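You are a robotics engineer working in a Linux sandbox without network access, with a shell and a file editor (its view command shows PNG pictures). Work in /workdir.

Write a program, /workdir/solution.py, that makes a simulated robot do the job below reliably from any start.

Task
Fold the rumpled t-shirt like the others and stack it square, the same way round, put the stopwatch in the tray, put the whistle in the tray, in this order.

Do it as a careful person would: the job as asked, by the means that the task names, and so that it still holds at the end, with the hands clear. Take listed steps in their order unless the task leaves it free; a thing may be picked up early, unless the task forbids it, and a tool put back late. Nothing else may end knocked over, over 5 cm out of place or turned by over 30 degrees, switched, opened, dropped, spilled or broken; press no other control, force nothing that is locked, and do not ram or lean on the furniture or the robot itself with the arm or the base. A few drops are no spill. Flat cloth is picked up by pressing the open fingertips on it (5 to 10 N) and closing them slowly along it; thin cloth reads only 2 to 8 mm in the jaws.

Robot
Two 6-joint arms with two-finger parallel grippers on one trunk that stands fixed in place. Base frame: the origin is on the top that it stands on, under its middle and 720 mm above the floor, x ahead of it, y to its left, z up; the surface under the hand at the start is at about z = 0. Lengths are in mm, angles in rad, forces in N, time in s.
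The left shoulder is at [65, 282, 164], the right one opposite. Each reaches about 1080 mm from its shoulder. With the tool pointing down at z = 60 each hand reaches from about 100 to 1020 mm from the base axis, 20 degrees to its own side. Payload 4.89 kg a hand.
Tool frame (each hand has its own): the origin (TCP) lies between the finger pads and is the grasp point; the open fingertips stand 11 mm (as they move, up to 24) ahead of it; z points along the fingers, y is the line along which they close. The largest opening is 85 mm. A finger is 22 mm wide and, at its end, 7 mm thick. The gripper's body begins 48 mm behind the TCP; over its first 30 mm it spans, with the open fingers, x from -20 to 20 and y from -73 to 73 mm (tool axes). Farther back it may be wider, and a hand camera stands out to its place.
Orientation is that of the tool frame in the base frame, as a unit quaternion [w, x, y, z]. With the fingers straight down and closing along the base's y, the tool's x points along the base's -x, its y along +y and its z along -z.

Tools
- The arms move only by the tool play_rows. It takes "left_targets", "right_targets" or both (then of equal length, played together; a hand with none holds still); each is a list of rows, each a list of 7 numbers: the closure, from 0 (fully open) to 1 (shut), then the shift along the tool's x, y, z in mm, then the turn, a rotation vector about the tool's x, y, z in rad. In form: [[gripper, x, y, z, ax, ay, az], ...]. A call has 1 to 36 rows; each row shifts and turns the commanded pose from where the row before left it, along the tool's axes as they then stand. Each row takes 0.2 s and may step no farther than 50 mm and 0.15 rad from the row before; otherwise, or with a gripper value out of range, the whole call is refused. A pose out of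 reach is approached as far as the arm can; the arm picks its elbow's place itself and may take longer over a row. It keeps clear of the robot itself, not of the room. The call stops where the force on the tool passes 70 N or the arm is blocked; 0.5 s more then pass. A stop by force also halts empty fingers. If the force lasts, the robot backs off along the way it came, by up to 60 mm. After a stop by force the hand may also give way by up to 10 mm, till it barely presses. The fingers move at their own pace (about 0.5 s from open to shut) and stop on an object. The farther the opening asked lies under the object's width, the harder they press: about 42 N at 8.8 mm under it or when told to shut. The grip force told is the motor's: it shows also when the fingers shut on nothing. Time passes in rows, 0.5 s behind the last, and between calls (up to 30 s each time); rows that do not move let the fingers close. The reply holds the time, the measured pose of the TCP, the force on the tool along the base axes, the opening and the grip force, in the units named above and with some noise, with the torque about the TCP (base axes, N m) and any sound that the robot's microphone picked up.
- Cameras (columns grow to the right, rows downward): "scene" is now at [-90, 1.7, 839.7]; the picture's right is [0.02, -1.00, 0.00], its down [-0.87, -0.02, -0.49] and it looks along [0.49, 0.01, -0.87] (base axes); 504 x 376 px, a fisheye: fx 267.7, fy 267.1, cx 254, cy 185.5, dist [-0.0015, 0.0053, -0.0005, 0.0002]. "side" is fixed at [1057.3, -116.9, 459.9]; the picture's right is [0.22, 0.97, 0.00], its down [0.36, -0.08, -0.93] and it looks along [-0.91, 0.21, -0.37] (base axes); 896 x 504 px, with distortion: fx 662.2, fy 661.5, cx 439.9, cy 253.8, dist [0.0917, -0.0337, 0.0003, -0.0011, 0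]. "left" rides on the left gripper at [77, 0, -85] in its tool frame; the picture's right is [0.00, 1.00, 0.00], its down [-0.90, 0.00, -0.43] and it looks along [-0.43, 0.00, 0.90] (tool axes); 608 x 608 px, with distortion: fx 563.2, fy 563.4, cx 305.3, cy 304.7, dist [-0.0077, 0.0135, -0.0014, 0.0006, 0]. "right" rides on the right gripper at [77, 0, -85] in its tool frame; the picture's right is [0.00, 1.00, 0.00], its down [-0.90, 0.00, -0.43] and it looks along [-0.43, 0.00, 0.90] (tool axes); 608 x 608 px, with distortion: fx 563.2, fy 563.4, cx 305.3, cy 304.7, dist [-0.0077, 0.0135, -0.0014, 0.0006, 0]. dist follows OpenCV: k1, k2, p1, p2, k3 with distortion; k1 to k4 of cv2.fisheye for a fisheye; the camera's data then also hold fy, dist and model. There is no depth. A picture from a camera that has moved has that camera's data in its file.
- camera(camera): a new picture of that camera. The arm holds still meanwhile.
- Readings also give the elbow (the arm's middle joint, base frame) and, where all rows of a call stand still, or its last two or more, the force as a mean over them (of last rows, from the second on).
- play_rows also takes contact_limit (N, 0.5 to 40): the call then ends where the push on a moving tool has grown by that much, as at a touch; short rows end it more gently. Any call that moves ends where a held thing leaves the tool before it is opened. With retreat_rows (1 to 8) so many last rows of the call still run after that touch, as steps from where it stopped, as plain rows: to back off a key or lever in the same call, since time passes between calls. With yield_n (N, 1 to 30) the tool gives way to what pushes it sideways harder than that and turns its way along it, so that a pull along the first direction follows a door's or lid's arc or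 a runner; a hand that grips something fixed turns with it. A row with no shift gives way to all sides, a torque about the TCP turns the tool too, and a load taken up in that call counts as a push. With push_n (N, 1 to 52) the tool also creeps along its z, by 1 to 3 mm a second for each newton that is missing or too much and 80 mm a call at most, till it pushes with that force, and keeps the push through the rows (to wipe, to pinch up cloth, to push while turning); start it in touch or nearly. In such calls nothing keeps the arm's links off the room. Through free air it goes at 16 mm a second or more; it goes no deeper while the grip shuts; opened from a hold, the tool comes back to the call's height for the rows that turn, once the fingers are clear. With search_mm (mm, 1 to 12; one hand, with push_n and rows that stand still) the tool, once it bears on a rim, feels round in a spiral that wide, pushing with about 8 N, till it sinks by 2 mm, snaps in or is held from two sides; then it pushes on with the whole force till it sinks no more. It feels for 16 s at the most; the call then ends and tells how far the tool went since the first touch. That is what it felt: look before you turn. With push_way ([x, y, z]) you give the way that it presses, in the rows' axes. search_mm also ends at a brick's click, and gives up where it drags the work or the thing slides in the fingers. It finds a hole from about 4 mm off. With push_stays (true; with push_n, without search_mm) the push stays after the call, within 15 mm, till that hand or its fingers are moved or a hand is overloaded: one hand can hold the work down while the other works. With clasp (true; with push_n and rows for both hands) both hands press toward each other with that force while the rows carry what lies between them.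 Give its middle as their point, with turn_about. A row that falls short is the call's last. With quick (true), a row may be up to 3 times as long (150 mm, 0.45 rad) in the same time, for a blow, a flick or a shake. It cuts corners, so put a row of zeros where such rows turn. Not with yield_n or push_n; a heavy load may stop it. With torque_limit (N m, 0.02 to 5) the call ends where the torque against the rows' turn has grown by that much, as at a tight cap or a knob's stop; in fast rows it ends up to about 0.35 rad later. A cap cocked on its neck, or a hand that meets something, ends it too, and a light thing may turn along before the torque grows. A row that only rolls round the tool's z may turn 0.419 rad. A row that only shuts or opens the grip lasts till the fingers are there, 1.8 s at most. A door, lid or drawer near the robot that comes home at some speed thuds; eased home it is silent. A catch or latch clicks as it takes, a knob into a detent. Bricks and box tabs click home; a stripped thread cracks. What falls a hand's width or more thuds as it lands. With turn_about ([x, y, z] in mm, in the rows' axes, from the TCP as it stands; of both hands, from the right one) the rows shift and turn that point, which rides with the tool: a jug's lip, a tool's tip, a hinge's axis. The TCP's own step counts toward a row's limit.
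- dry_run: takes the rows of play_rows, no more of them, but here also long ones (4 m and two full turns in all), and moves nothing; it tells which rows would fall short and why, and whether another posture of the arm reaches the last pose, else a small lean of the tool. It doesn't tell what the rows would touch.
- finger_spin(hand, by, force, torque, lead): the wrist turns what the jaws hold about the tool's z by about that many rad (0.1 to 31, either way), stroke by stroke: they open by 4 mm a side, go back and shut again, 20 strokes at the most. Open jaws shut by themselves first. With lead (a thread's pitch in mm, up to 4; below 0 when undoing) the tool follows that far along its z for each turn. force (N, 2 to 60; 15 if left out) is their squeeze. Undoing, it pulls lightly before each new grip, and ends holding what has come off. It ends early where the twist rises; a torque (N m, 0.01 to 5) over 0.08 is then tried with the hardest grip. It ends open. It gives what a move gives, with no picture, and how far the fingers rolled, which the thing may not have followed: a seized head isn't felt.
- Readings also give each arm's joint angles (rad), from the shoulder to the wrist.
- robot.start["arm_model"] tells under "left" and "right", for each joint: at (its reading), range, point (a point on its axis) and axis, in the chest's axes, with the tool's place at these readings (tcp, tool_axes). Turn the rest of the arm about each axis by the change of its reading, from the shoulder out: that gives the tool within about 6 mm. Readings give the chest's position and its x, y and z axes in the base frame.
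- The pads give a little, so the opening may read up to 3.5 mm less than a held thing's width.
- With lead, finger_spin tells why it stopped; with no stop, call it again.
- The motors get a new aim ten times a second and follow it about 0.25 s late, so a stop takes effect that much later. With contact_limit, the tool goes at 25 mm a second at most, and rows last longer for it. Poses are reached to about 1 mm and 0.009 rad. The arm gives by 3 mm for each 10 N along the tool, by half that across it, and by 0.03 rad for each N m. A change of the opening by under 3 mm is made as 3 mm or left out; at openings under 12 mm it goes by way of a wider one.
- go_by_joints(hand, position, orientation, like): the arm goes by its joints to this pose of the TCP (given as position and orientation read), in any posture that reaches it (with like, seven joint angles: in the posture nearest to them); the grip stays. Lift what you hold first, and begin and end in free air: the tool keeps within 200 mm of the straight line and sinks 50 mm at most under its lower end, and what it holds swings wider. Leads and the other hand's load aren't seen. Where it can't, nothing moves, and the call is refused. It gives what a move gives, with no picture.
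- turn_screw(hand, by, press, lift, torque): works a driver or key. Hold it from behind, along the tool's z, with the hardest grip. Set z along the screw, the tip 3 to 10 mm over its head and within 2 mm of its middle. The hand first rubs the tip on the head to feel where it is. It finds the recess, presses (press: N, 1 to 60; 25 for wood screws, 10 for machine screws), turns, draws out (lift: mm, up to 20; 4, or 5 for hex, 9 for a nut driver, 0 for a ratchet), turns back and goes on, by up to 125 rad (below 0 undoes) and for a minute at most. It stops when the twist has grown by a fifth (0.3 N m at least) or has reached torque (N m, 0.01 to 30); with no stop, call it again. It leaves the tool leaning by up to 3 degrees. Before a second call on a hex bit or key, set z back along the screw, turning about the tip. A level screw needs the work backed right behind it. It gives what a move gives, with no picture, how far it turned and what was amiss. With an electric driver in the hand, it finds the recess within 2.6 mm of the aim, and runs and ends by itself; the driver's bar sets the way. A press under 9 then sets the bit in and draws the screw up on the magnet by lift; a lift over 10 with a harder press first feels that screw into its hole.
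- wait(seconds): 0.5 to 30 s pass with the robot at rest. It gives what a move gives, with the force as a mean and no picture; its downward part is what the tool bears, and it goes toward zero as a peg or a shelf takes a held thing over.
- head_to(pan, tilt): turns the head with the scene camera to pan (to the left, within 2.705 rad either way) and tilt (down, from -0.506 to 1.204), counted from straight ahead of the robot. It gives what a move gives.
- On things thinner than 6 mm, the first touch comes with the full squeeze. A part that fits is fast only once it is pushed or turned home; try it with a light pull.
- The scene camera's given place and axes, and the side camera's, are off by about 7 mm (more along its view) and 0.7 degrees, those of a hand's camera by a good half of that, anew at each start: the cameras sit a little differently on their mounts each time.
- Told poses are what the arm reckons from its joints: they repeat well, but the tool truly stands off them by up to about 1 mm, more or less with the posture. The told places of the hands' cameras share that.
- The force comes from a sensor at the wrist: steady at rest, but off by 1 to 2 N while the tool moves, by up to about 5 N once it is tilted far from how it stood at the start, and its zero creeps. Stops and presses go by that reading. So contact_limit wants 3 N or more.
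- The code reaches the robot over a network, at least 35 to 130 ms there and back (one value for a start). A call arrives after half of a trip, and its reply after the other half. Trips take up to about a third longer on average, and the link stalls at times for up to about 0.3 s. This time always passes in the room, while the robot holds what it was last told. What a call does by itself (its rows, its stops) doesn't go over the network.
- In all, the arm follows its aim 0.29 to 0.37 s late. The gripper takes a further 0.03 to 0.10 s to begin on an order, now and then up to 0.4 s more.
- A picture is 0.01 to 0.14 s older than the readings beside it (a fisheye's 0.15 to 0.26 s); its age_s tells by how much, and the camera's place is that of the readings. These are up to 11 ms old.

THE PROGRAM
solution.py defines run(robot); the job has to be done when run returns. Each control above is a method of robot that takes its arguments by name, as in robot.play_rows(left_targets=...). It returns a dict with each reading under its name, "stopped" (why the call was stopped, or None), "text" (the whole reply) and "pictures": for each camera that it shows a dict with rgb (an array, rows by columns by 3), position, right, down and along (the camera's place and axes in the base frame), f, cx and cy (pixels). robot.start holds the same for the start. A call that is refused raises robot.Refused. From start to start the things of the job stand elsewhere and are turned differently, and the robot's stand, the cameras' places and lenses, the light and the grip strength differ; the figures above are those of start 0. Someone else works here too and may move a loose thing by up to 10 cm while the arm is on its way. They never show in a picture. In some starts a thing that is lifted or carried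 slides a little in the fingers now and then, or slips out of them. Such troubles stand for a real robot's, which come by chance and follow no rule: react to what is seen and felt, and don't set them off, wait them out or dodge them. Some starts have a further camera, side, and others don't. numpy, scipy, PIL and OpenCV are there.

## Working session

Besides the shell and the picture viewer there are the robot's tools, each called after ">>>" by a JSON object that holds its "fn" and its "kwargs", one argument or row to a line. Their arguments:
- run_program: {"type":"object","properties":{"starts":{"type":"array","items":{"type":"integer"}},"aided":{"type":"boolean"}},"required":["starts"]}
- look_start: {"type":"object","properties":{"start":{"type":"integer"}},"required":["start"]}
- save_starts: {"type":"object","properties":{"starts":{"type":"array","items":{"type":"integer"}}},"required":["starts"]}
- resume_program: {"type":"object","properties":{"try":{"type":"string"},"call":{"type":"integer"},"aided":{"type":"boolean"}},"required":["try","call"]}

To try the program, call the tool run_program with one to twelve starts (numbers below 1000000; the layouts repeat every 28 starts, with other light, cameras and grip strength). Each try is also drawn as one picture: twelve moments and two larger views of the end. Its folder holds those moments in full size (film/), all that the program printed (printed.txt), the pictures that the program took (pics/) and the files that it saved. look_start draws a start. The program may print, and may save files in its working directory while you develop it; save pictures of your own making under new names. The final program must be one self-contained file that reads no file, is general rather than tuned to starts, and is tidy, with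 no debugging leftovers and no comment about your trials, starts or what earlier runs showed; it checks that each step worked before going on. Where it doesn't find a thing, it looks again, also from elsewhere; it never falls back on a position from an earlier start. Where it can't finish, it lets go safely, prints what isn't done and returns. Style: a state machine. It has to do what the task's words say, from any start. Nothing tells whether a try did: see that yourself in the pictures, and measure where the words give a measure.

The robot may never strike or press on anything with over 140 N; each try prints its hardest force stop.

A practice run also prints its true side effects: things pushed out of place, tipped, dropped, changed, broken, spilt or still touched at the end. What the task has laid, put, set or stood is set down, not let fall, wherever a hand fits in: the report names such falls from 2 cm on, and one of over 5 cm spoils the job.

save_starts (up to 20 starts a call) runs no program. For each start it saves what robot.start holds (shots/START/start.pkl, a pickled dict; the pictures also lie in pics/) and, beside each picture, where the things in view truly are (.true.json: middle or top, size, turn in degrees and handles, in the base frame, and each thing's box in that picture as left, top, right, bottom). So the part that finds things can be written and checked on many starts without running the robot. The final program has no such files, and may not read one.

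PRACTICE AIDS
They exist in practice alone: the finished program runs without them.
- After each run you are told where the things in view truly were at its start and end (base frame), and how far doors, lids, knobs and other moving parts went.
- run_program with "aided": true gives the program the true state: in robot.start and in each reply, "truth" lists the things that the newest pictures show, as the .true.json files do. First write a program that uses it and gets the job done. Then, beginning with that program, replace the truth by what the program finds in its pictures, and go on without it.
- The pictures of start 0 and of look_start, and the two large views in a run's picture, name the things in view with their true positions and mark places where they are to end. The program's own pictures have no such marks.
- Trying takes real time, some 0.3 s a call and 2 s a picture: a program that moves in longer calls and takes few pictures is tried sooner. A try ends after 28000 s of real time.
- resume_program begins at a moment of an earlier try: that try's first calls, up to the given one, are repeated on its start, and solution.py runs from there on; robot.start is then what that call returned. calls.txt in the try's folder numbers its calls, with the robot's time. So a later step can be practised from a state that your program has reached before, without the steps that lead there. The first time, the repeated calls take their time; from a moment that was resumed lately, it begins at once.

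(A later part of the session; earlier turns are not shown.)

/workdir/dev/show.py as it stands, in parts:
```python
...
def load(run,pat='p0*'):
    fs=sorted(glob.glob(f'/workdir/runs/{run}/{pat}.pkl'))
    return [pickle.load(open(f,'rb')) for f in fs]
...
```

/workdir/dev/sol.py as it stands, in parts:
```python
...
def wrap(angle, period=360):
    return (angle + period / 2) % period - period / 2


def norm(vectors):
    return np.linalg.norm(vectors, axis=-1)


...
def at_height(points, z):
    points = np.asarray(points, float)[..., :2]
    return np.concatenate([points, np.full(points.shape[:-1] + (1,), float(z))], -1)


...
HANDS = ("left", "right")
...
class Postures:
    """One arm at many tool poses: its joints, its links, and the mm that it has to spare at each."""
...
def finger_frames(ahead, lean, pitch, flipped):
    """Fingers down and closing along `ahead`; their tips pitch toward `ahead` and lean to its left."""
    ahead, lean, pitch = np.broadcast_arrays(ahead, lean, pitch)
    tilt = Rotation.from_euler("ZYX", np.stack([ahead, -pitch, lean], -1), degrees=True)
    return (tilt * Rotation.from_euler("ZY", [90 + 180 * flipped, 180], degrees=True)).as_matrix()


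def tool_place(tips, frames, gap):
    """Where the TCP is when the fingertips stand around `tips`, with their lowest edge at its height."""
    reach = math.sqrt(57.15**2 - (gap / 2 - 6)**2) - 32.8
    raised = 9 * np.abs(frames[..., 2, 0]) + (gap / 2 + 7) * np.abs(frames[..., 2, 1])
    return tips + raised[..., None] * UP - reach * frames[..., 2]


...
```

View /workdir/v/a.png

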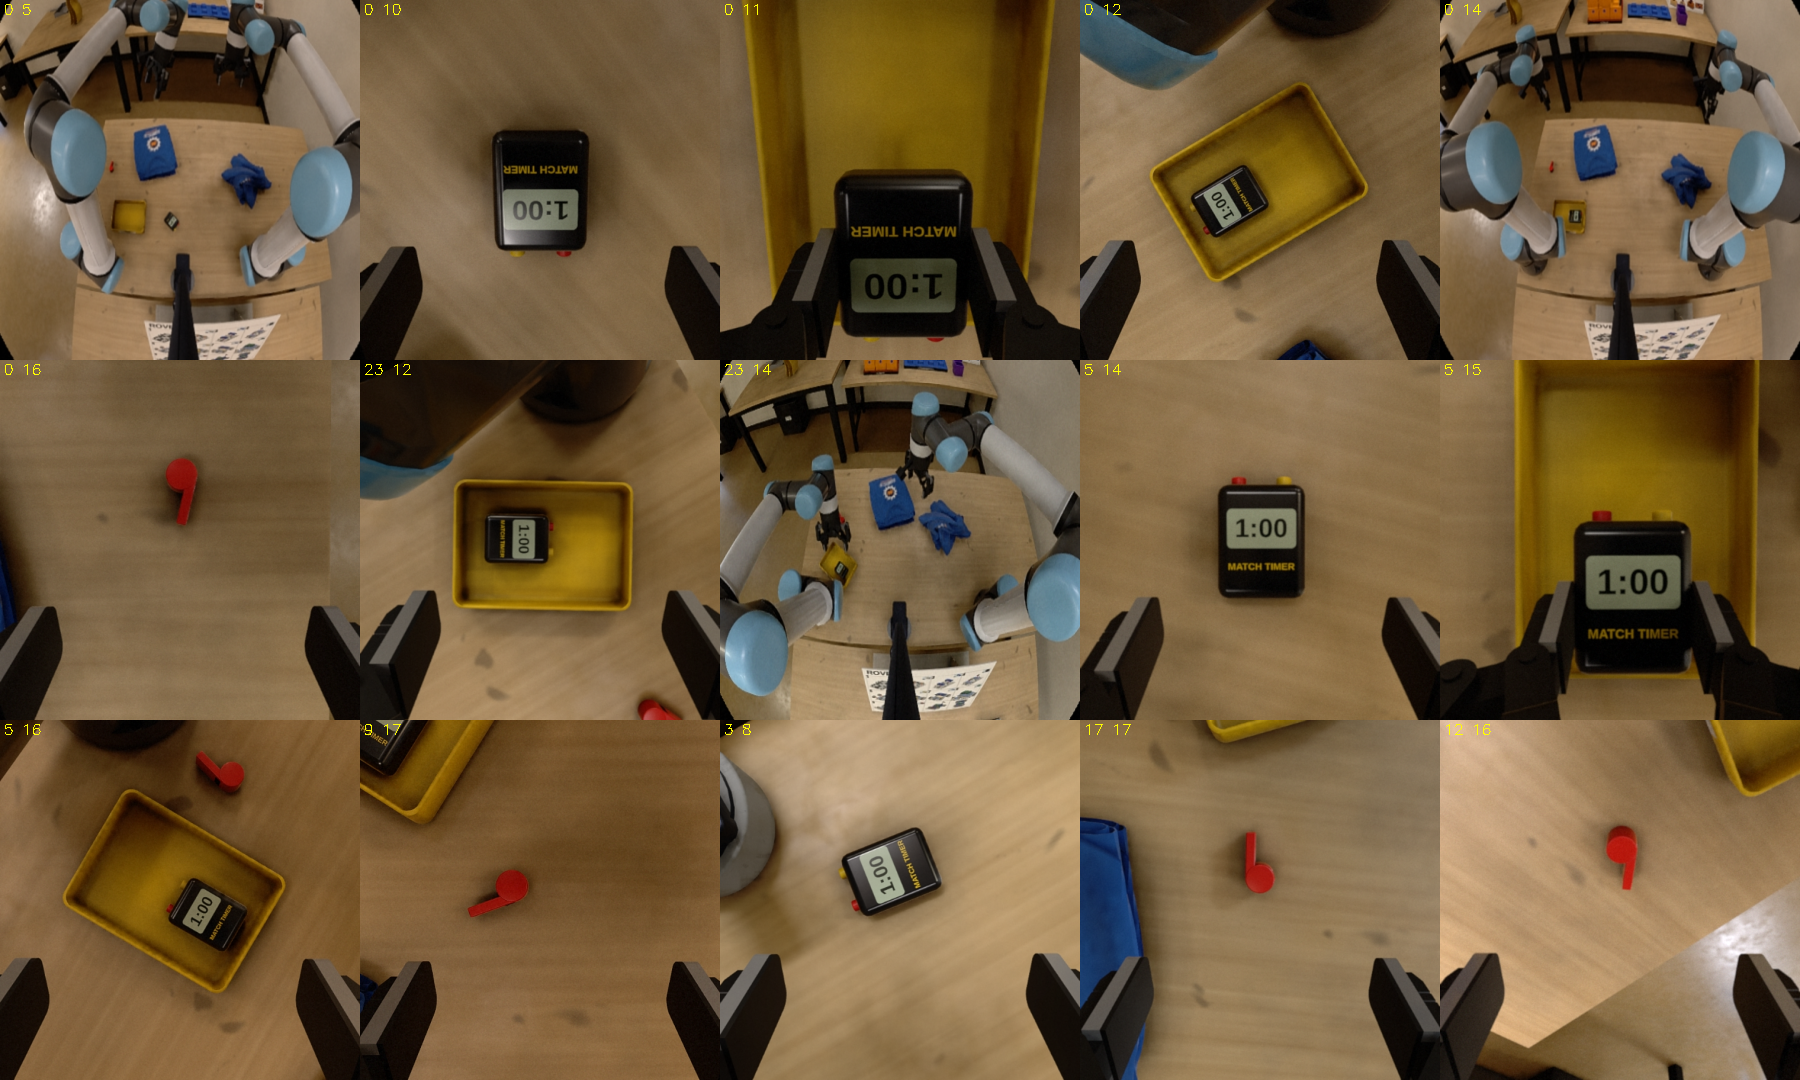

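```bash
cd /workdir && cat > dev/lay.py <<'E'
import json,glob
def layout(s):
    T={}
    for f in glob.glob(f'/workdir/shots/{s}/pics/*.true.json'):
        for t in json.load(open(f))['things']:
            n=t['name']
            if n=='folded team t-shirt' and t['centre'][2]<20: continue
            T[n[:4]]=t; t.setdefault('centre',t.get('top'))
    return T
E
cat > /tmp/e.py <<'E'
import sys; sys.path.insert(0,'/workdir/dev')
from sol import *
from lay import layout
leans=np.arange(-60,61,12.)
for s in range(28):
    T=layout(s); o=[]
    for k,da in (('stop',90),('whis',0),('matc',0)):
        if k not in T: o.append(k+' ?'); continue
        c=np.array(T[k]['centre'][:2]); a=T[k]['yaw']+da; r=[]
        for h in HANDS:
            sp=np.max([np.minimum(*(Postures(h,tool_place(at_height(c,z),finger_frames(a+90,leans,0,f),30),finger_frames(a+90,leans,0,f)).spare for z in (3,50))) for f in (0,1)],0)
            i=np.argmax(np.minimum(sp,12)-abs(leans)/50); r.append(f'{h[0]} {leans[i]:.0f}:{sp[i]:.0f}')
        o.append(f'{k} {c.astype(int)} a{wrap(a,180):.0f} R{norm(c-(60,420)):.0f} '+' '.join(r))
    print(s,*o,sep=' | ')
E
python3 /tmp/e.py; grep -l dry_run dev/*.py; sed -n 1,30p dev/e3.py
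```

```text
0 | stop [206  53] a50 R395 l 0:58 r 0:27 | whis [421 385] a-13 R363 l 0:86 r 0:22 | matc [214 258] a-89 R224 l 24:49 r 0:52
1 | stop [106 -36] a57 R458 l -60:9 r 60:-8 | whis [433 413] a-86 R373 l 0:87 r -12:42 | matc [220 288] a-53 R207 l -24:49 r 0:41
2 | stop [ 253 -133] a86 R586 l 0:87 r 0:73 | whis [ 301 -439] a-87 R892 l 0:12 r 24:28 | matc [ 304 -290] a88 R751 l 0:61 r 0:13
3 | stop [95 99] a82 R323 l 0:14 r -24:33 | whis [397 486] a55 R343 l 0:71 r 24:43 | matc [246 340] a88 R202 l -36:27 r 0:28
4 | stop [ 76 -72] a-75 R492 l 36:34 r 12:1 | whis [231 317] a79 R200 l -36:22 r 0:32 | matc [197 176] a-1 R280 l 0:16 r 0:87
5 | stop [248  47] a15 R418 l 0:87 r 0:87 | whis [189 383] a-15 R134 l -48:22 r -12:18 | matc [208 265] a0 R214 l -36:31 r 0:49
6 | stop [161  57] a89 R377 l 0:19 r 0:19 | whis [344 396] a75 R285 l 0:21 r 0:40 | matc [204 227] a25 R241 l 24:32 r 0:65
7 | stop [235 397] a-31 R177 l 24:26 r 12:32 | whis [480 640] a28 R474 l 0:87 r -60:-103 | matc [226 622] a19 R261 l 12:47 r -36:-82
8 | stop [207 412] a-4 R147 l 36:23 r 12:16 | whis [359 460] a-14 R302 l 0:36 r 0:-32 | matc [220 114] a24 R345 l 0:72 r 0:87
9 | stop [194   0] a-22 R441 l 0:36 r 0:36 | whis [346 315] a-71 R305 l 0:38 r 0:69 | matc [202 258] a-33 R215 l 12:18 r 0:51
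10 | stop [257  65] a-3 R406 l 0:87 r 0:87 | whis [220 346] a-64 R176 l -24:13 r 0:18 | matc [202 201] a70 R261 l 12:34 r 0:77
11 | stop [165 -34] a47 R466 l 0:13 r 0:13 | whis [430 388] a-72 R371 l 0:87 r 0:16 | matc [245 335] a80 R204 l -36:13 r 0:29
12 | stop [235 -83] a-30 R533 l 0:87 r 0:87 | whis [399 381] a39 R341 l 0:69 r 0:35 | matc [235 335] a76 R195 l -48:31 r 0:26
13 | stop [128  -9] a32 R434 l 36:14 r 36:14 | whis [383 364] a-33 R328 l 0:58 r 0:56 | matc [246 240] a88 R259 l -12:36 r 0:65
14 | stop [244  98] a45 R371 l 0:87 r 0:66 | whis [476 542] a-83 R434 l 0:87 r -48:14 | matc [201 235] a-4 R233 l 12:15 r 0:61
15 | stop [334 416] a39 R274 l -12:51 r 0:25 | whis [360 294] a-81 R325 l 0:56 r 0:78 | matc [225 230] a-16 R252 l 12:28 r 0:66
16 | stop [384 -50] a26 R571 l 0:87 r 0:87 | whis [ 419 -178] a65 R697 l 0:87 r 0:87 | matc [ 369 -330] a-8 R811 l 0:74 r 0:53
17 | stop [245 -32] a40 R488 l 0:87 r 0:80 | whis [385 265] a5 R360 l 0:84 r 0:87 | matc [211 249] a21 R228 l -24:28 r 0:56
18 | stop [106  -5] a-27 R427 l 48:12 r 48:12 | whis [319 437] a-57 R260 l 12:27 r 12:46 | matc [193 209] a-67 R249 l 12:45 r 0:73
19 | stop [300  15] a-64 R471 l 0:87 r 0:87 | whis [298 425] a-4 R238 l 12:37 r 0:27 | matc [246 290] a88 R227 l -24:35 r 0:45
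20 | stop [214  32] a12 R417 l 0:60 r 0:60 | whis [337 527] a62 R297 l 0:32 r 24:19 | matc [216 324] a70 R183 l -48:22 r 0:26
21 | stop [119  62] a-20 R363 l -36:18 r -36:18 | whis [340 378] a11 R283 l 0:20 r 0:53 | matc [208 227] a4 R243 l 12:26 r 0:66
22 | stop [220 366] a-25 R169 l 24:25 r 12:35 | whis [355 433] a41 R295 l 0:30 r -12:39 | matc [233 213] a3 R270 l -12:48 r 0:74
23 | stop [239  52] a-20 R409 l 0:87 r 0:87 | whis [417 308] a25 R374 l 0:87 r 0:87 | matc [214 295] a59 R198 l 48:23 r 0:37
24 | stop [118  60] a-40 R365 l 48:12 r -48:14 | whis [420 301] a-73 R379 l 0:87 r 0:87 | matc [227 273] a-87 R222 l 24:45 r 0:48
25 | stop [188  11] a-32 R429 l 0:31 r 0:31 | whis [362 400] a50 R303 l 0:37 r 0:31 | matc [206 267] a-51 R211 l 12:14 r 0:47
26 | stop [206 -65] a8 R506 l 0:63 r 0:63 | whis [340 362] a-75 R286 l 0:22 r 0:56 | matc [209 219] a-54 R250 l -12:47 r 0:69
27 | stop [230 423] a23 R170 l 24:12 r 12:9 | whis [404 403] a-63 R344 l 0:71 r 0:13 | matc [224 269] a-86 R223 l -24:48 r 0:49
dev/e4.py

def run(robot):
    b = Bot(robot)
    N = np.array([409., -410]); a = unit(47); l = unit(137)
    pl = N + 125 * l + (41 + 10) * a
    pr = N - 125 * l + (41 + 25) * a
    pinch(b, {"left": (pl, down(-43, 15, -43)), "right": (pr, down(-43))}, o=45)
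    span = np.linalg.norm(pl - pr)
    def both(x, z, y=-280, g=None, ll=20):
        rl, rr = down(-90, ll, -90), down(-90)
        return {"left": (tcp([x, y + span / 2], z, rl), rl, g), "right": (tcp([x, y - span / 2], z, rr), rr, g)}
    b.move({h: (b.aim[h][0] + [10, 30, 200],) for h in HANDS}, both(450, 500))
    b.say("up")
    b.last = robot.head_to(pan=-0.4, tilt=0.95)
    b.look("scene"); b.look("side"); shirt(b)
    b.move(both(270, 490), both(270, 440))
    b.look("side"); shirt(b)
    b.move({**both(340, 330), "step": 30}, {**both(660, 25), "step": 30}, both(665, 6))
    b.say("laid")
    b.look("side"); b.look("scene"); shirt(b)
    b.move({**both(665, 7, g=0.5), "n": 2}, both(665, 100), {"left": ([440, -100, 420], down(-60, 10, 120), 0), "right": ([440, -450, 420], CAM, 0)})
    b.look("left"); b.look("right"); b.look("scene"); shirt(b)
```

```bash
cd /workdir && cat dev/e4.py; grep -rh "dry" runs/00[5-9]*/calls.txt | head -3; ls runs/007* runs/008*; head -c 1500 runs/007*/printed.txt; head -c 1500 runs/008*/log.txt
```

```text
def run(robot):
    b = Bot(robot)
    rng = np.random.default_rng(int(abs(b.pos("right")[0]) * 10))
    b.move({"left": ([480, 250, 350], down(0)), "right": ([520, -350, 350], down(0))})
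    out = []
    t0 = time.time()
    while len(out) < 150 and time.time() - t0 < 150:
        P = {}
        for h in HANDS:
            while True:
                p = np.array([rng.uniform(80, 700), rng.uniform(-600, 200), rng.choice([30, 30, 120, 300, 500])])
                r = down(rng.uniform(-100, 100) + (-40 if h == "left" else 10), rng.choice([0, 0, 15, 30, 45]), rng.uniform(0, 360))
                if arm_points(h, p, r) is not None: break
            P[h] = (p, r)
        if len(out) % 3 == 0:
            P["left"] = b.aim["left"]
        elif not 120 < np.linalg.norm(P["left"][0] - P["right"][0]) < 420:
            continue
        try:
            res = robot.dry_run(**{h + "_targets": b.rows(h, [(np.array([*P[h][0][:2], 350]), P[h][1], 1), (*P[h], 1)]) for h in HANDS})
        except robot.Refused as e:
            res = {"text": "REFUSED " + str(e)}
        out.append(({h: (P[h][0], P[h][1].as_quat()) for h in HANDS}, {k: v for k, v in res.items() if k != "pictures"}))
    pickle.dump(out, open("dry.pk", "wb"))
2 1.7 s dry_run
3 1.8 s dry_run
4 2.0 s dry_run
runs/007_start0:
calls.txt
film
film.png
log.txt
p001_left.pkl
p002_right.pkl
p003_left.pkl
p004_right.pkl
p005_right.pkl
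p006_left.pkl
p007_right.pkl
p008_left.pkl
p009_right.pkl
p010_right.pkl
p011_side.pkl
pics
printed.txt
solution.py

runs/008_start0:
calls.txt
film
film.png
log.txt
p001_left.pkl
p002_right.pkl
p003_side.pkl
p004_side.pkl
p005_scene.pkl
p006_side.pkl
p007_side.pkl
p008_left.pkl
p009_right.pkl
p010_side.pkl
pics
printed.txt
solution.py
down t 125.4 | l p[666.8, -197.6, 28.3] F[-0.9, -0.3, 4.0] o40.6 | r p[667.0, -368.7, 29.1] F[-0.1, 1.1, 10.8] o40.6
pinched t 128.0 | l p[666.6, -197.0, 30.4] F[-0.6, -1.0, 2.6] o4.5 | r p[667.1, -369.8, 32.0] F[-0.6, 0.1, 8.5] o5.8
   TRUTH {'own_corners': [[348.0, -289.0, 78.0], [309.0, -38.0, 81.0], [332.0, -137.0, 384.0], [330.0, -221.0, 405.0]], 'neck': [378.0, -156.0, 498.0], 'lies_open': 0.1, 'top_z': 509.0}
   TRUTH {'own_corners': [[349.0, 18.0, 77.0], [286.0, 254.0, 80.0], [317.0, 150.0, 384.0], [329.0, 67.0, 403.0]], 'neck': [363.0, 139.0, 497.0], 'lies_open': 0.1, 'top_z': 510.0}
L 419.0
   TRUTH {'own_corners': [[410.0, 15.0, 4.0], [360.0, 282.0, 2.0], [552.0, 223.0, 139.0], [566.0, 139.0, 157.0]], 'neck': [600.0, 211.0, 252.0], 'lies_open': 0.39, 'top_z': 264.0}
   TRUTH {'own_corners': [[409.0, 16.0, 4.0], [361.0, 282.0, 2.0], [468.0, 188.0, 49.0], [453.0, 117.0, 46.0]], 'neck': [425.0, 156.0, 84.0], 'lies_open': 0.34, 'top_z': 98.0}
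laid t 145.5 | l p[405.7, 224.3, 87.0] F[0.3, -1.0, 0.9] o3.8 | r p[455.5, 62.9, 86.5] F[1.6, 0.3, 2.6] o5.8
   TRUTH {'own_corners': [[409.0, 16.0, 4.0], [361.0, 282.0, 2.0], [468.0, 188.0, 49.0], [453.0, 117.0, 48.0]], 'neck': [424.0, 165.0, 76.0], 'lies_open': 0.34, 'top_z': 94.0}
[{'name': 'rumpled team t-shirt', 'centre': [479.0, 162.0, 49.0], 'corners': [[609.0, 68.0, 50.0], [518.0, 321.0, 43.0], [357.0, 282.0, 12.0], [410.0, -5.0, 2.0]], 'top_z': 94.0, 'own_corners': [[409.0, 16.0, 4.0], [361.0, 282.0, 2.0], [468.0, 188.0, 
```

```bash
cd /workdir && wc -l src/* dev/* && cat src/p0_head.py src/p1_kin.py
```

```text
    60 src/p0_head.py
   212 src/p1_kin.py
   188 src/p2_arms.py
   255 src/p3_vision.py
   163 src/p4_shirt.py
   215 src/p5_skills.py
   396 src/p6_job.py
    20 src/p9_dev.py
   165 dev/base.py
    11 dev/build.py
    22 dev/e1.py
    60 dev/e2.py
    22 dev/e3.py
    25 dev/e4.py
    17 dev/e5.py
    28 dev/e6.py
    27 dev/e7.py
    18 dev/e8.py
    31 dev/e9.py
    48 dev/ex.py
    66 dev/fake.py
     2 dev/items.py
    64 dev/kin.py
    19 dev/last.py
     9 dev/lay.py
   258 dev/lib.py
    10 dev/mont.py
     8 dev/off.py
    25 dev/refit.py
    22 dev/s1.py
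    19 dev/show.py
  1509 dev/sol.py
     4 dev/sub.py
     1 dev/sv.sh
    34 dev/t.py
    24 dev/v.py
  4057 total
"""Folds the rumpled t-shirt onto its pile, then puts the stopwatch and the whistle in the tray.

Lengths are in mm and headings in degrees, in the base frame. A pose is (position, rotation matrix).
"""
import contextlib
import itertools
import math
import pickle  #DEV
import time  #DEV
from collections import Counter, namedtuple

import cv2
import numpy as np
from scipy.spatial import cKDTree
from scipy.spatial.transform import Rotation


class Setback(Exception):
    """A step didn't go as planned."""


def note(*a):  #DEV
    with open("log.txt", "a") as f:  #DEV
        print(*[np.round(x, 2).tolist() if isinstance(x, (np.ndarray, float, np.floating)) else x for x in a], file=f)  #DEV
#DEV
#DEV
def unit(angle):
    return np.array([math.cos(math.radians(angle)), math.sin(math.radians(angle))])


def heading(vector):
    return math.degrees(math.atan2(vector[1], vector[0]))


def wrap(angle, period=360):
    return (angle + period / 2) % period - period / 2


def norm(vectors):
    return np.linalg.norm(vectors, axis=-1)


def dot(a, b):
    return (a * b).sum(-1)


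def at_height(points, z):
    points = np.asarray(points, float)[..., :2]
    return np.concatenate([points, np.full(points.shape[:-1] + (1,), float(z))], -1)


def rectangle(centre, angle, length, width):
    """Corners and edge middles of a rectangle whose length lies along the heading `angle`."""
    steps = np.array([(1, 1), (0, 1), (-1, 1), (-1, 0), (-1, -1), (0, -1), (1, -1), (1, 0)])
    return np.asarray(centre) + steps @ np.array([unit(angle) * length / 2, unit(angle + 90) * width / 2])


def turn_between(a, b):
    return Rotation.from_matrix(a.T @ b).as_rotvec()


# ---------------------------------------------------------------- the arms' geometry

HANDS = ("left", "right")
OTHER = {"left": "right", "right": "left"}
MIRROR = {"left": np.array([1.0, -1.0, 1.0]), "right": np.ones(3)}
UP = np.array([0.0, 0.0, 1.0])
SHOULDER = np.array([60.0, -420.0, 164.0])
UPPER_ARM, FOREARM, SIDE_STEP, WRIST, TOOL = 425.0, 392.0, 134.0, 100.0, 242.0
JOINT_RANGE = np.array([[-2.96, 2.96], [-1.65, 1.95], [0.03, 2.86], [-1.15, 4.76], [0.25, 2.9], [-3.05, 3.05]])
LINKS = np.array([[9, 0], [0, 1], [1, 2], [2, 3], [3, 4], [4, 5], [5, 6], [6, 7], [8, 8]])
LINK_RADII = np.array([70.0, 65, 55, 62, 45, 48, 48, 48, 25])
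MAST = np.array([[[0.0, 0, 0], [-90, 0, 840]], [[0, 0, 40], [70, 0, 90]]])
CAMERA_PLACE = np.array([77.0, 0.0, -85.0])
CAMERA_AXES = np.array([[0, 1, 0], [-0.9026, 0, -0.4305], [-0.4305, 0, 0.9026]])
WIDE = 85.0


def swing_axes(swing):
    zero = np.zeros_like(swing)
    return np.stack([np.cos(swing), np.sin(swing), zero], -1), np.stack([-np.sin(swing), np.cos(swing), zero], -1)


def pose_of_joints(hand, joints):
    swing, lift, elbow, bend, side, roll = joints
    out, across = swing_axes(swing)
    pitch = bend - lift - elbow
    wrist = math.cos(pitch) * out + math.sin(pitch) * UP
    z = math.cos(side) * across + math.sin(side) * (math.sin(pitch) * out - math.cos(pitch) * UP)
    x = -math.cos(roll) * wrist - math.sin(roll) * np.cross(z, wrist)
    place = SHOULDER + SIDE_STEP * across + WRIST * wrist + TOOL * z
    for length, angle in ((UPPER_ARM, lift), (FOREARM, lift + elbow)):
        place = place + length * (math.sin(angle) * out + math.cos(angle) * UP)
    x, z = x * MIRROR[hand], z * MIRROR[hand]
    return place * MIRROR[hand], np.stack([x, np.cross(z, x), z], 1)


def distances(first, second, samples=7):
    """Distances between the segments (..., n, 2, 3) and the segments (..., m, 2, 3), as (..., n, m)."""
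    start = second[..., None, :, 0, :]
    along = second[..., None, :, 1, :] - start
    squared = dot(along, along) + 1e-6
    nearest = np.inf
    for t in np.linspace(0, 1, samples):
        offset = ((1 - t) * first[..., 0, :] + t * first[..., 1, :])[..., None, :] - start
        offset = offset - np.clip(dot(offset, along) / squared, 0, 1)[..., None] * along
        nearest = np.minimum(nearest, dot(offset, offset))
    return np.sqrt(nearest)


class Postures:
    """One arm at many tool poses: its joints, its links, and the mm that it has to spare at each."""

    def __init__(self, hand, places, frames):
        self.places, self.frames = np.reshape(places, (-1, 3)), np.reshape(frames, (-1, 3, 3))
        place, x, z = (v * MIRROR[hand] for v in (self.places, self.frames[..., 0], self.frames[..., 2]))
        flange = place - TOOL * z
        offset = flange - SHOULDER
        radius = norm(offset[:, :2])
        swing = np.arctan2(offset[:, 1], offset[:, 0]) - np.arcsin(SIDE_STEP / np.maximum(radius, SIDE_STEP))
        out, across = swing_axes(swing)
        pitch = np.arctan2(dot(z, out), -z[:, 2])
        wrist = np.cos(pitch)[:, None] * out + np.sin(pitch)[:, None] * UP
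        knuckle = flange - WRIST * wrist
        far, high = dot(knuckle - SHOULDER, out), knuckle[:, 2] - SHOULDER[2]
        cosine = np.clip((far**2 + high**2 - UPPER_ARM**2 - FOREARM**2) / (2 * UPPER_ARM * FOREARM), -1, 1)
        bend = np.arccos(cosine)
        lift = np.arctan2(far, high) - np.arctan2(FOREARM * np.sin(bend), UPPER_ARM + FOREARM * cosine)
        roll = np.arctan2(dot(np.cross(-wrist, x), z), -dot(wrist, x))
        side = np.arccos(np.clip(dot(z, across), -1, 1))
        self.joints = np.stack([swing, lift, bend, pitch + lift + bend, side, roll], -1)
        elbow = SHOULDER + UPPER_ARM * (np.sin(lift)[:, None] * out + np.cos(lift)[:, None] * UP)
        shoulder = np.broadcast_to(SHOULDER, place.shape)
        points = np.stack([shoulder, shoulder + 138 * across, elbow + 138 * across, elbow + 7 * across,
                           knuckle - 127 * across, knuckle, flange, place - 60 * z, place + 77 * x - 95 * z,
                           shoulder * [1, 1, 0]], 1) * MIRROR[hand]
        self.links = points[:, LINKS]
        slack = np.minimum(self.joints - JOINT_RANGE[:, 0], JOINT_RANGE[:, 1] - self.joints).min(1)
        mast = distances(self.links, MAST) - LINK_RADII[:, None]
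        own = distances(self.links[:, 5:], self.links[:, :3], 4) - LINK_RADII[5:, None] - LINK_RADII[:3]
        self.spare = np.min([400 * slack - 20, radius - 160, UPPER_ARM + FOREARM - 8 - np.hypot(far, high),
                             mast.min((1, 2)) - 40, own.min((1, 2)) - 45, points[:, 8, 2] - 35], 0)

    def gaps(self, other, mine=slice(None), theirs=slice(None)):
        """The mm to spare between the two arms, for each pair of their postures."""
        apart = distances(self.links[mine, None, 2:], other.links[None, theirs, 1:])
        return (apart - LINK_RADII[2:, None] - LINK_RADII[1:]).min((2, 3)) - 42


def crossing(hand, places):
    """The cost of reaching over to the other arm's side."""
    return np.maximum(0, places[..., 1] * MIRROR[hand][1]) / 120


def finger_frames(ahead, lean, pitch, flipped):
    """Fingers down and closing along `ahead`; their tips pitch toward `ahead` and lean to its left."""
    ahead, lean, pitch = np.broadcast_arrays(ahead, lean, pitch)
    tilt = Rotation.from_euler("ZYX", np.stack([ahead, -pitch, lean], -1), degrees=True)
    return (tilt * Rotation.from_euler("ZY", [90 + 180 * flipped, 180], degrees=True)).as_matrix()


def tool_place(tips, frames, gap):
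    """Where the TCP is when the fingertips stand around `tips`, with their lowest edge at its height."""
    reach = math.sqrt(57.15**2 - (gap / 2 - 6)**2) - 32.8
    raised = 9 * np.abs(frames[..., 2, 0]) + (gap / 2 + 7) * np.abs(frames[..., 2, 1])
    return tips + raised[..., None] * UP - reach * frames[..., 2]


# A station on a way: the fingertips of one or two hands, the heading that they close along,
# the pitch that they should have, and how much that pitch matters.
Station = namedtuple("Station", "tips ahead pitch weight", defaults=(0.0, 1.0))
Way = namedtuple("Way", "grips poses spare cost")
UPRIGHT = 300.0
LEANS, PITCHES = (grid.ravel() for grid in np.meshgrid([-39.0, -26, -13, 0, 13, 26, 39], np.arange(-45.0, 46, 15)))
TILT_CHANGE = ((LEANS[:, None] - LEANS)**2 + (PITCHES[:, None] - PITCHES)**2 / 2) / 900


def crowding(spare):
    return np.maximum(0, 20 - spare) / 8 + np.maximum(0, 2 - spare)


def plan_way(stations, rolls, holding):
    """Picks hands, sides for their cameras and tilts so that the arms have room at all stations.

    `rolls` are the wrists' present angles; `holding` maps a fingertip point's index to a grip
    (hand, flipped) that is given already.
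    """
    count = len(stations[0].tips)
    choices = [tuple(zip(hands, flips)) for hands in itertools.permutations(HANDS, count)
               for flips in itertools.product((0, 1), repeat=count)]
    choices = [choice for choice in choices if all(choice[i][:len(grip)] == grip for i, grip in holding.items())]
    tracks = {}
    for index, (hand, flipped) in {entry for choice in choices for entry in enumerate(choice)}:
        track = []
        for station in stations:
            frames = finger_frames(np.broadcast_to(station.ahead, count)[index], LEANS, PITCHES, flipped)
            postures = Postures(hand, tool_place(np.array(station.tips[index]), frames, 0), frames)
            cost = (LEANS / 30)**2 + station.weight * ((PITCHES - station.pitch) / 30)**2 + crowding(postures.spare)
            if rolls and not track:
                cost = cost + 0.3 * np.abs(postures.joints[:, 5] - rolls[hand])
            kept = np.argsort(cost)[:24]
            track.append((postures, kept, cost[kept]))
        tracks[index, (hand, flipped)] = track
    return min((best_tilts(choice, [tracks[entry] for entry in enumerate(choice)]) for choice in choices),
               key=lambda way: way.cost)


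def best_tilts(grips, tracks):
    """The cheapest run of tilts along the stations, by dynamic programming."""
    def change(track, k):
        (before, kept_before, _), (after, kept, _) = track[k - 1], track[k]
        jump = np.abs(before.joints[kept_before, None, 5] - after.joints[kept, 5]) > 2.6
        return TILT_CHANGE[np.ix_(kept_before, kept)] + 500 * jump

    paired = len(tracks) == 2
    totals, gaps = [], []
    for k, station in enumerate(zip(*tracks)):
        (first, kept, cost), (second, other_kept, other_cost) = station[0], station[-1]
        gaps.append(first.gaps(second, kept, other_kept) if paired else np.full((len(kept), 1), 200.0))
        total = cost[:, None] + crowding(gaps[-1]) + (other_cost if paired else 0)
        if totals:
            reached = (totals[-1][:, None] + change(tracks[0], k)[..., None]).min(0)
            total = total + ((reached[..., None] + change(tracks[1], k)).min(1) if paired else reached)
        totals.append(total)
    poses, spare, onward = [], 200.0, 0
    for k in reversed(range(len(totals))):
        picks = np.unravel_index(np.argmin(totals[k] + onward), totals[k].shape)
        poses.insert(0, {})
        for (hand, _), track, pick in zip(grips, tracks, picks):
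            postures, kept, _ = track[k]
            poses[0][hand] = postures.places[kept[pick]], postures.frames[kept[pick]]
            spare = min(spare, postures.spare[kept[pick]], gaps[k][picks])
        if k:
            onward = change(tracks[0], k)[:, picks[0], None] + (change(tracks[1], k)[:, picks[1]] if paired else 0)
    cost = totals[-1].min()
    return Way(grips, poses, spare if cost < 400 else -200.0, cost)


def in_hand_picture(x, y):
    """Whether these directions (over the distance along the view) are in a hand's picture, beside its open fingers."""
    return (np.abs(x) < 0.52) & (np.abs(y) < 0.52) & ((np.abs(x) < 0.33) | (y < 0.14))


def plan_view(hand, points, present, taken=(), other=None):
    """A pose from which the hand's camera sees all the points, near and from above, and its cost.

    It keeps away from the camera places `taken` before, and from the `other` arm's posture if that must stay.
    """
    centre = (points.min(0) + points.max(0)) / 2
    nearest = max(230.0, 1.7 * norm(points - centre).max())
    slants = [(0, 0)] + list(itertools.product(range(0, 360, 60), (12, 25, 40)))
    angles = np.array([(way, 180 - slant, roll) for way, slant in slants for roll in range(0, 360, 30)])
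    ranges = np.repeat(nearest * np.array([1.0, 1.15, 1.35]), len(angles))
    angles = np.tile(angles, (3, 1))
    cameras = Rotation.from_euler("ZYZ", angles, degrees=True).as_matrix()
    eyes = centre - ranges[:, None] * cameras[..., 2]
    frames = cameras @ CAMERA_AXES
    postures = Postures(hand, eyes - frames @ CAMERA_PLACE, frames)
    local = (points - eyes[:, None]) @ cameras
    rays = np.stack(np.broadcast_arrays(eyes[:, None], points), 2)
    hidden = (distances(postures.links[:, :5], rays) < LINK_RADII[:5, None] + 10).any(1)
    missed = hidden | ~in_hand_picture(local[..., 0] / local[..., 2], local[..., 1] / local[..., 2])
    travel = np.abs(postures.joints - present.joints).max(1)
    cost = 25 * missed.mean(1) + ((180 - angles[:, 1]) / 16)**2 + 2 * ranges / nearest + 0.8 * travel
    cost += crowding(postures.spare - 10) + np.maximum(0, 125 - postures.places[:, 2]) + crossing(hand, postures.places)
    if other is not None:
        cost += crowding(postures.gaps(other)[:, 0] - 10)
    for eye in taken:
        cost += 12 * (norm(eyes - eye) < 0.3 * nearest)
    best = np.argmin(cost)
    return (postures.places[best], Rotation.from_matrix(frames[best]).as_matrix()), cost[best]
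```

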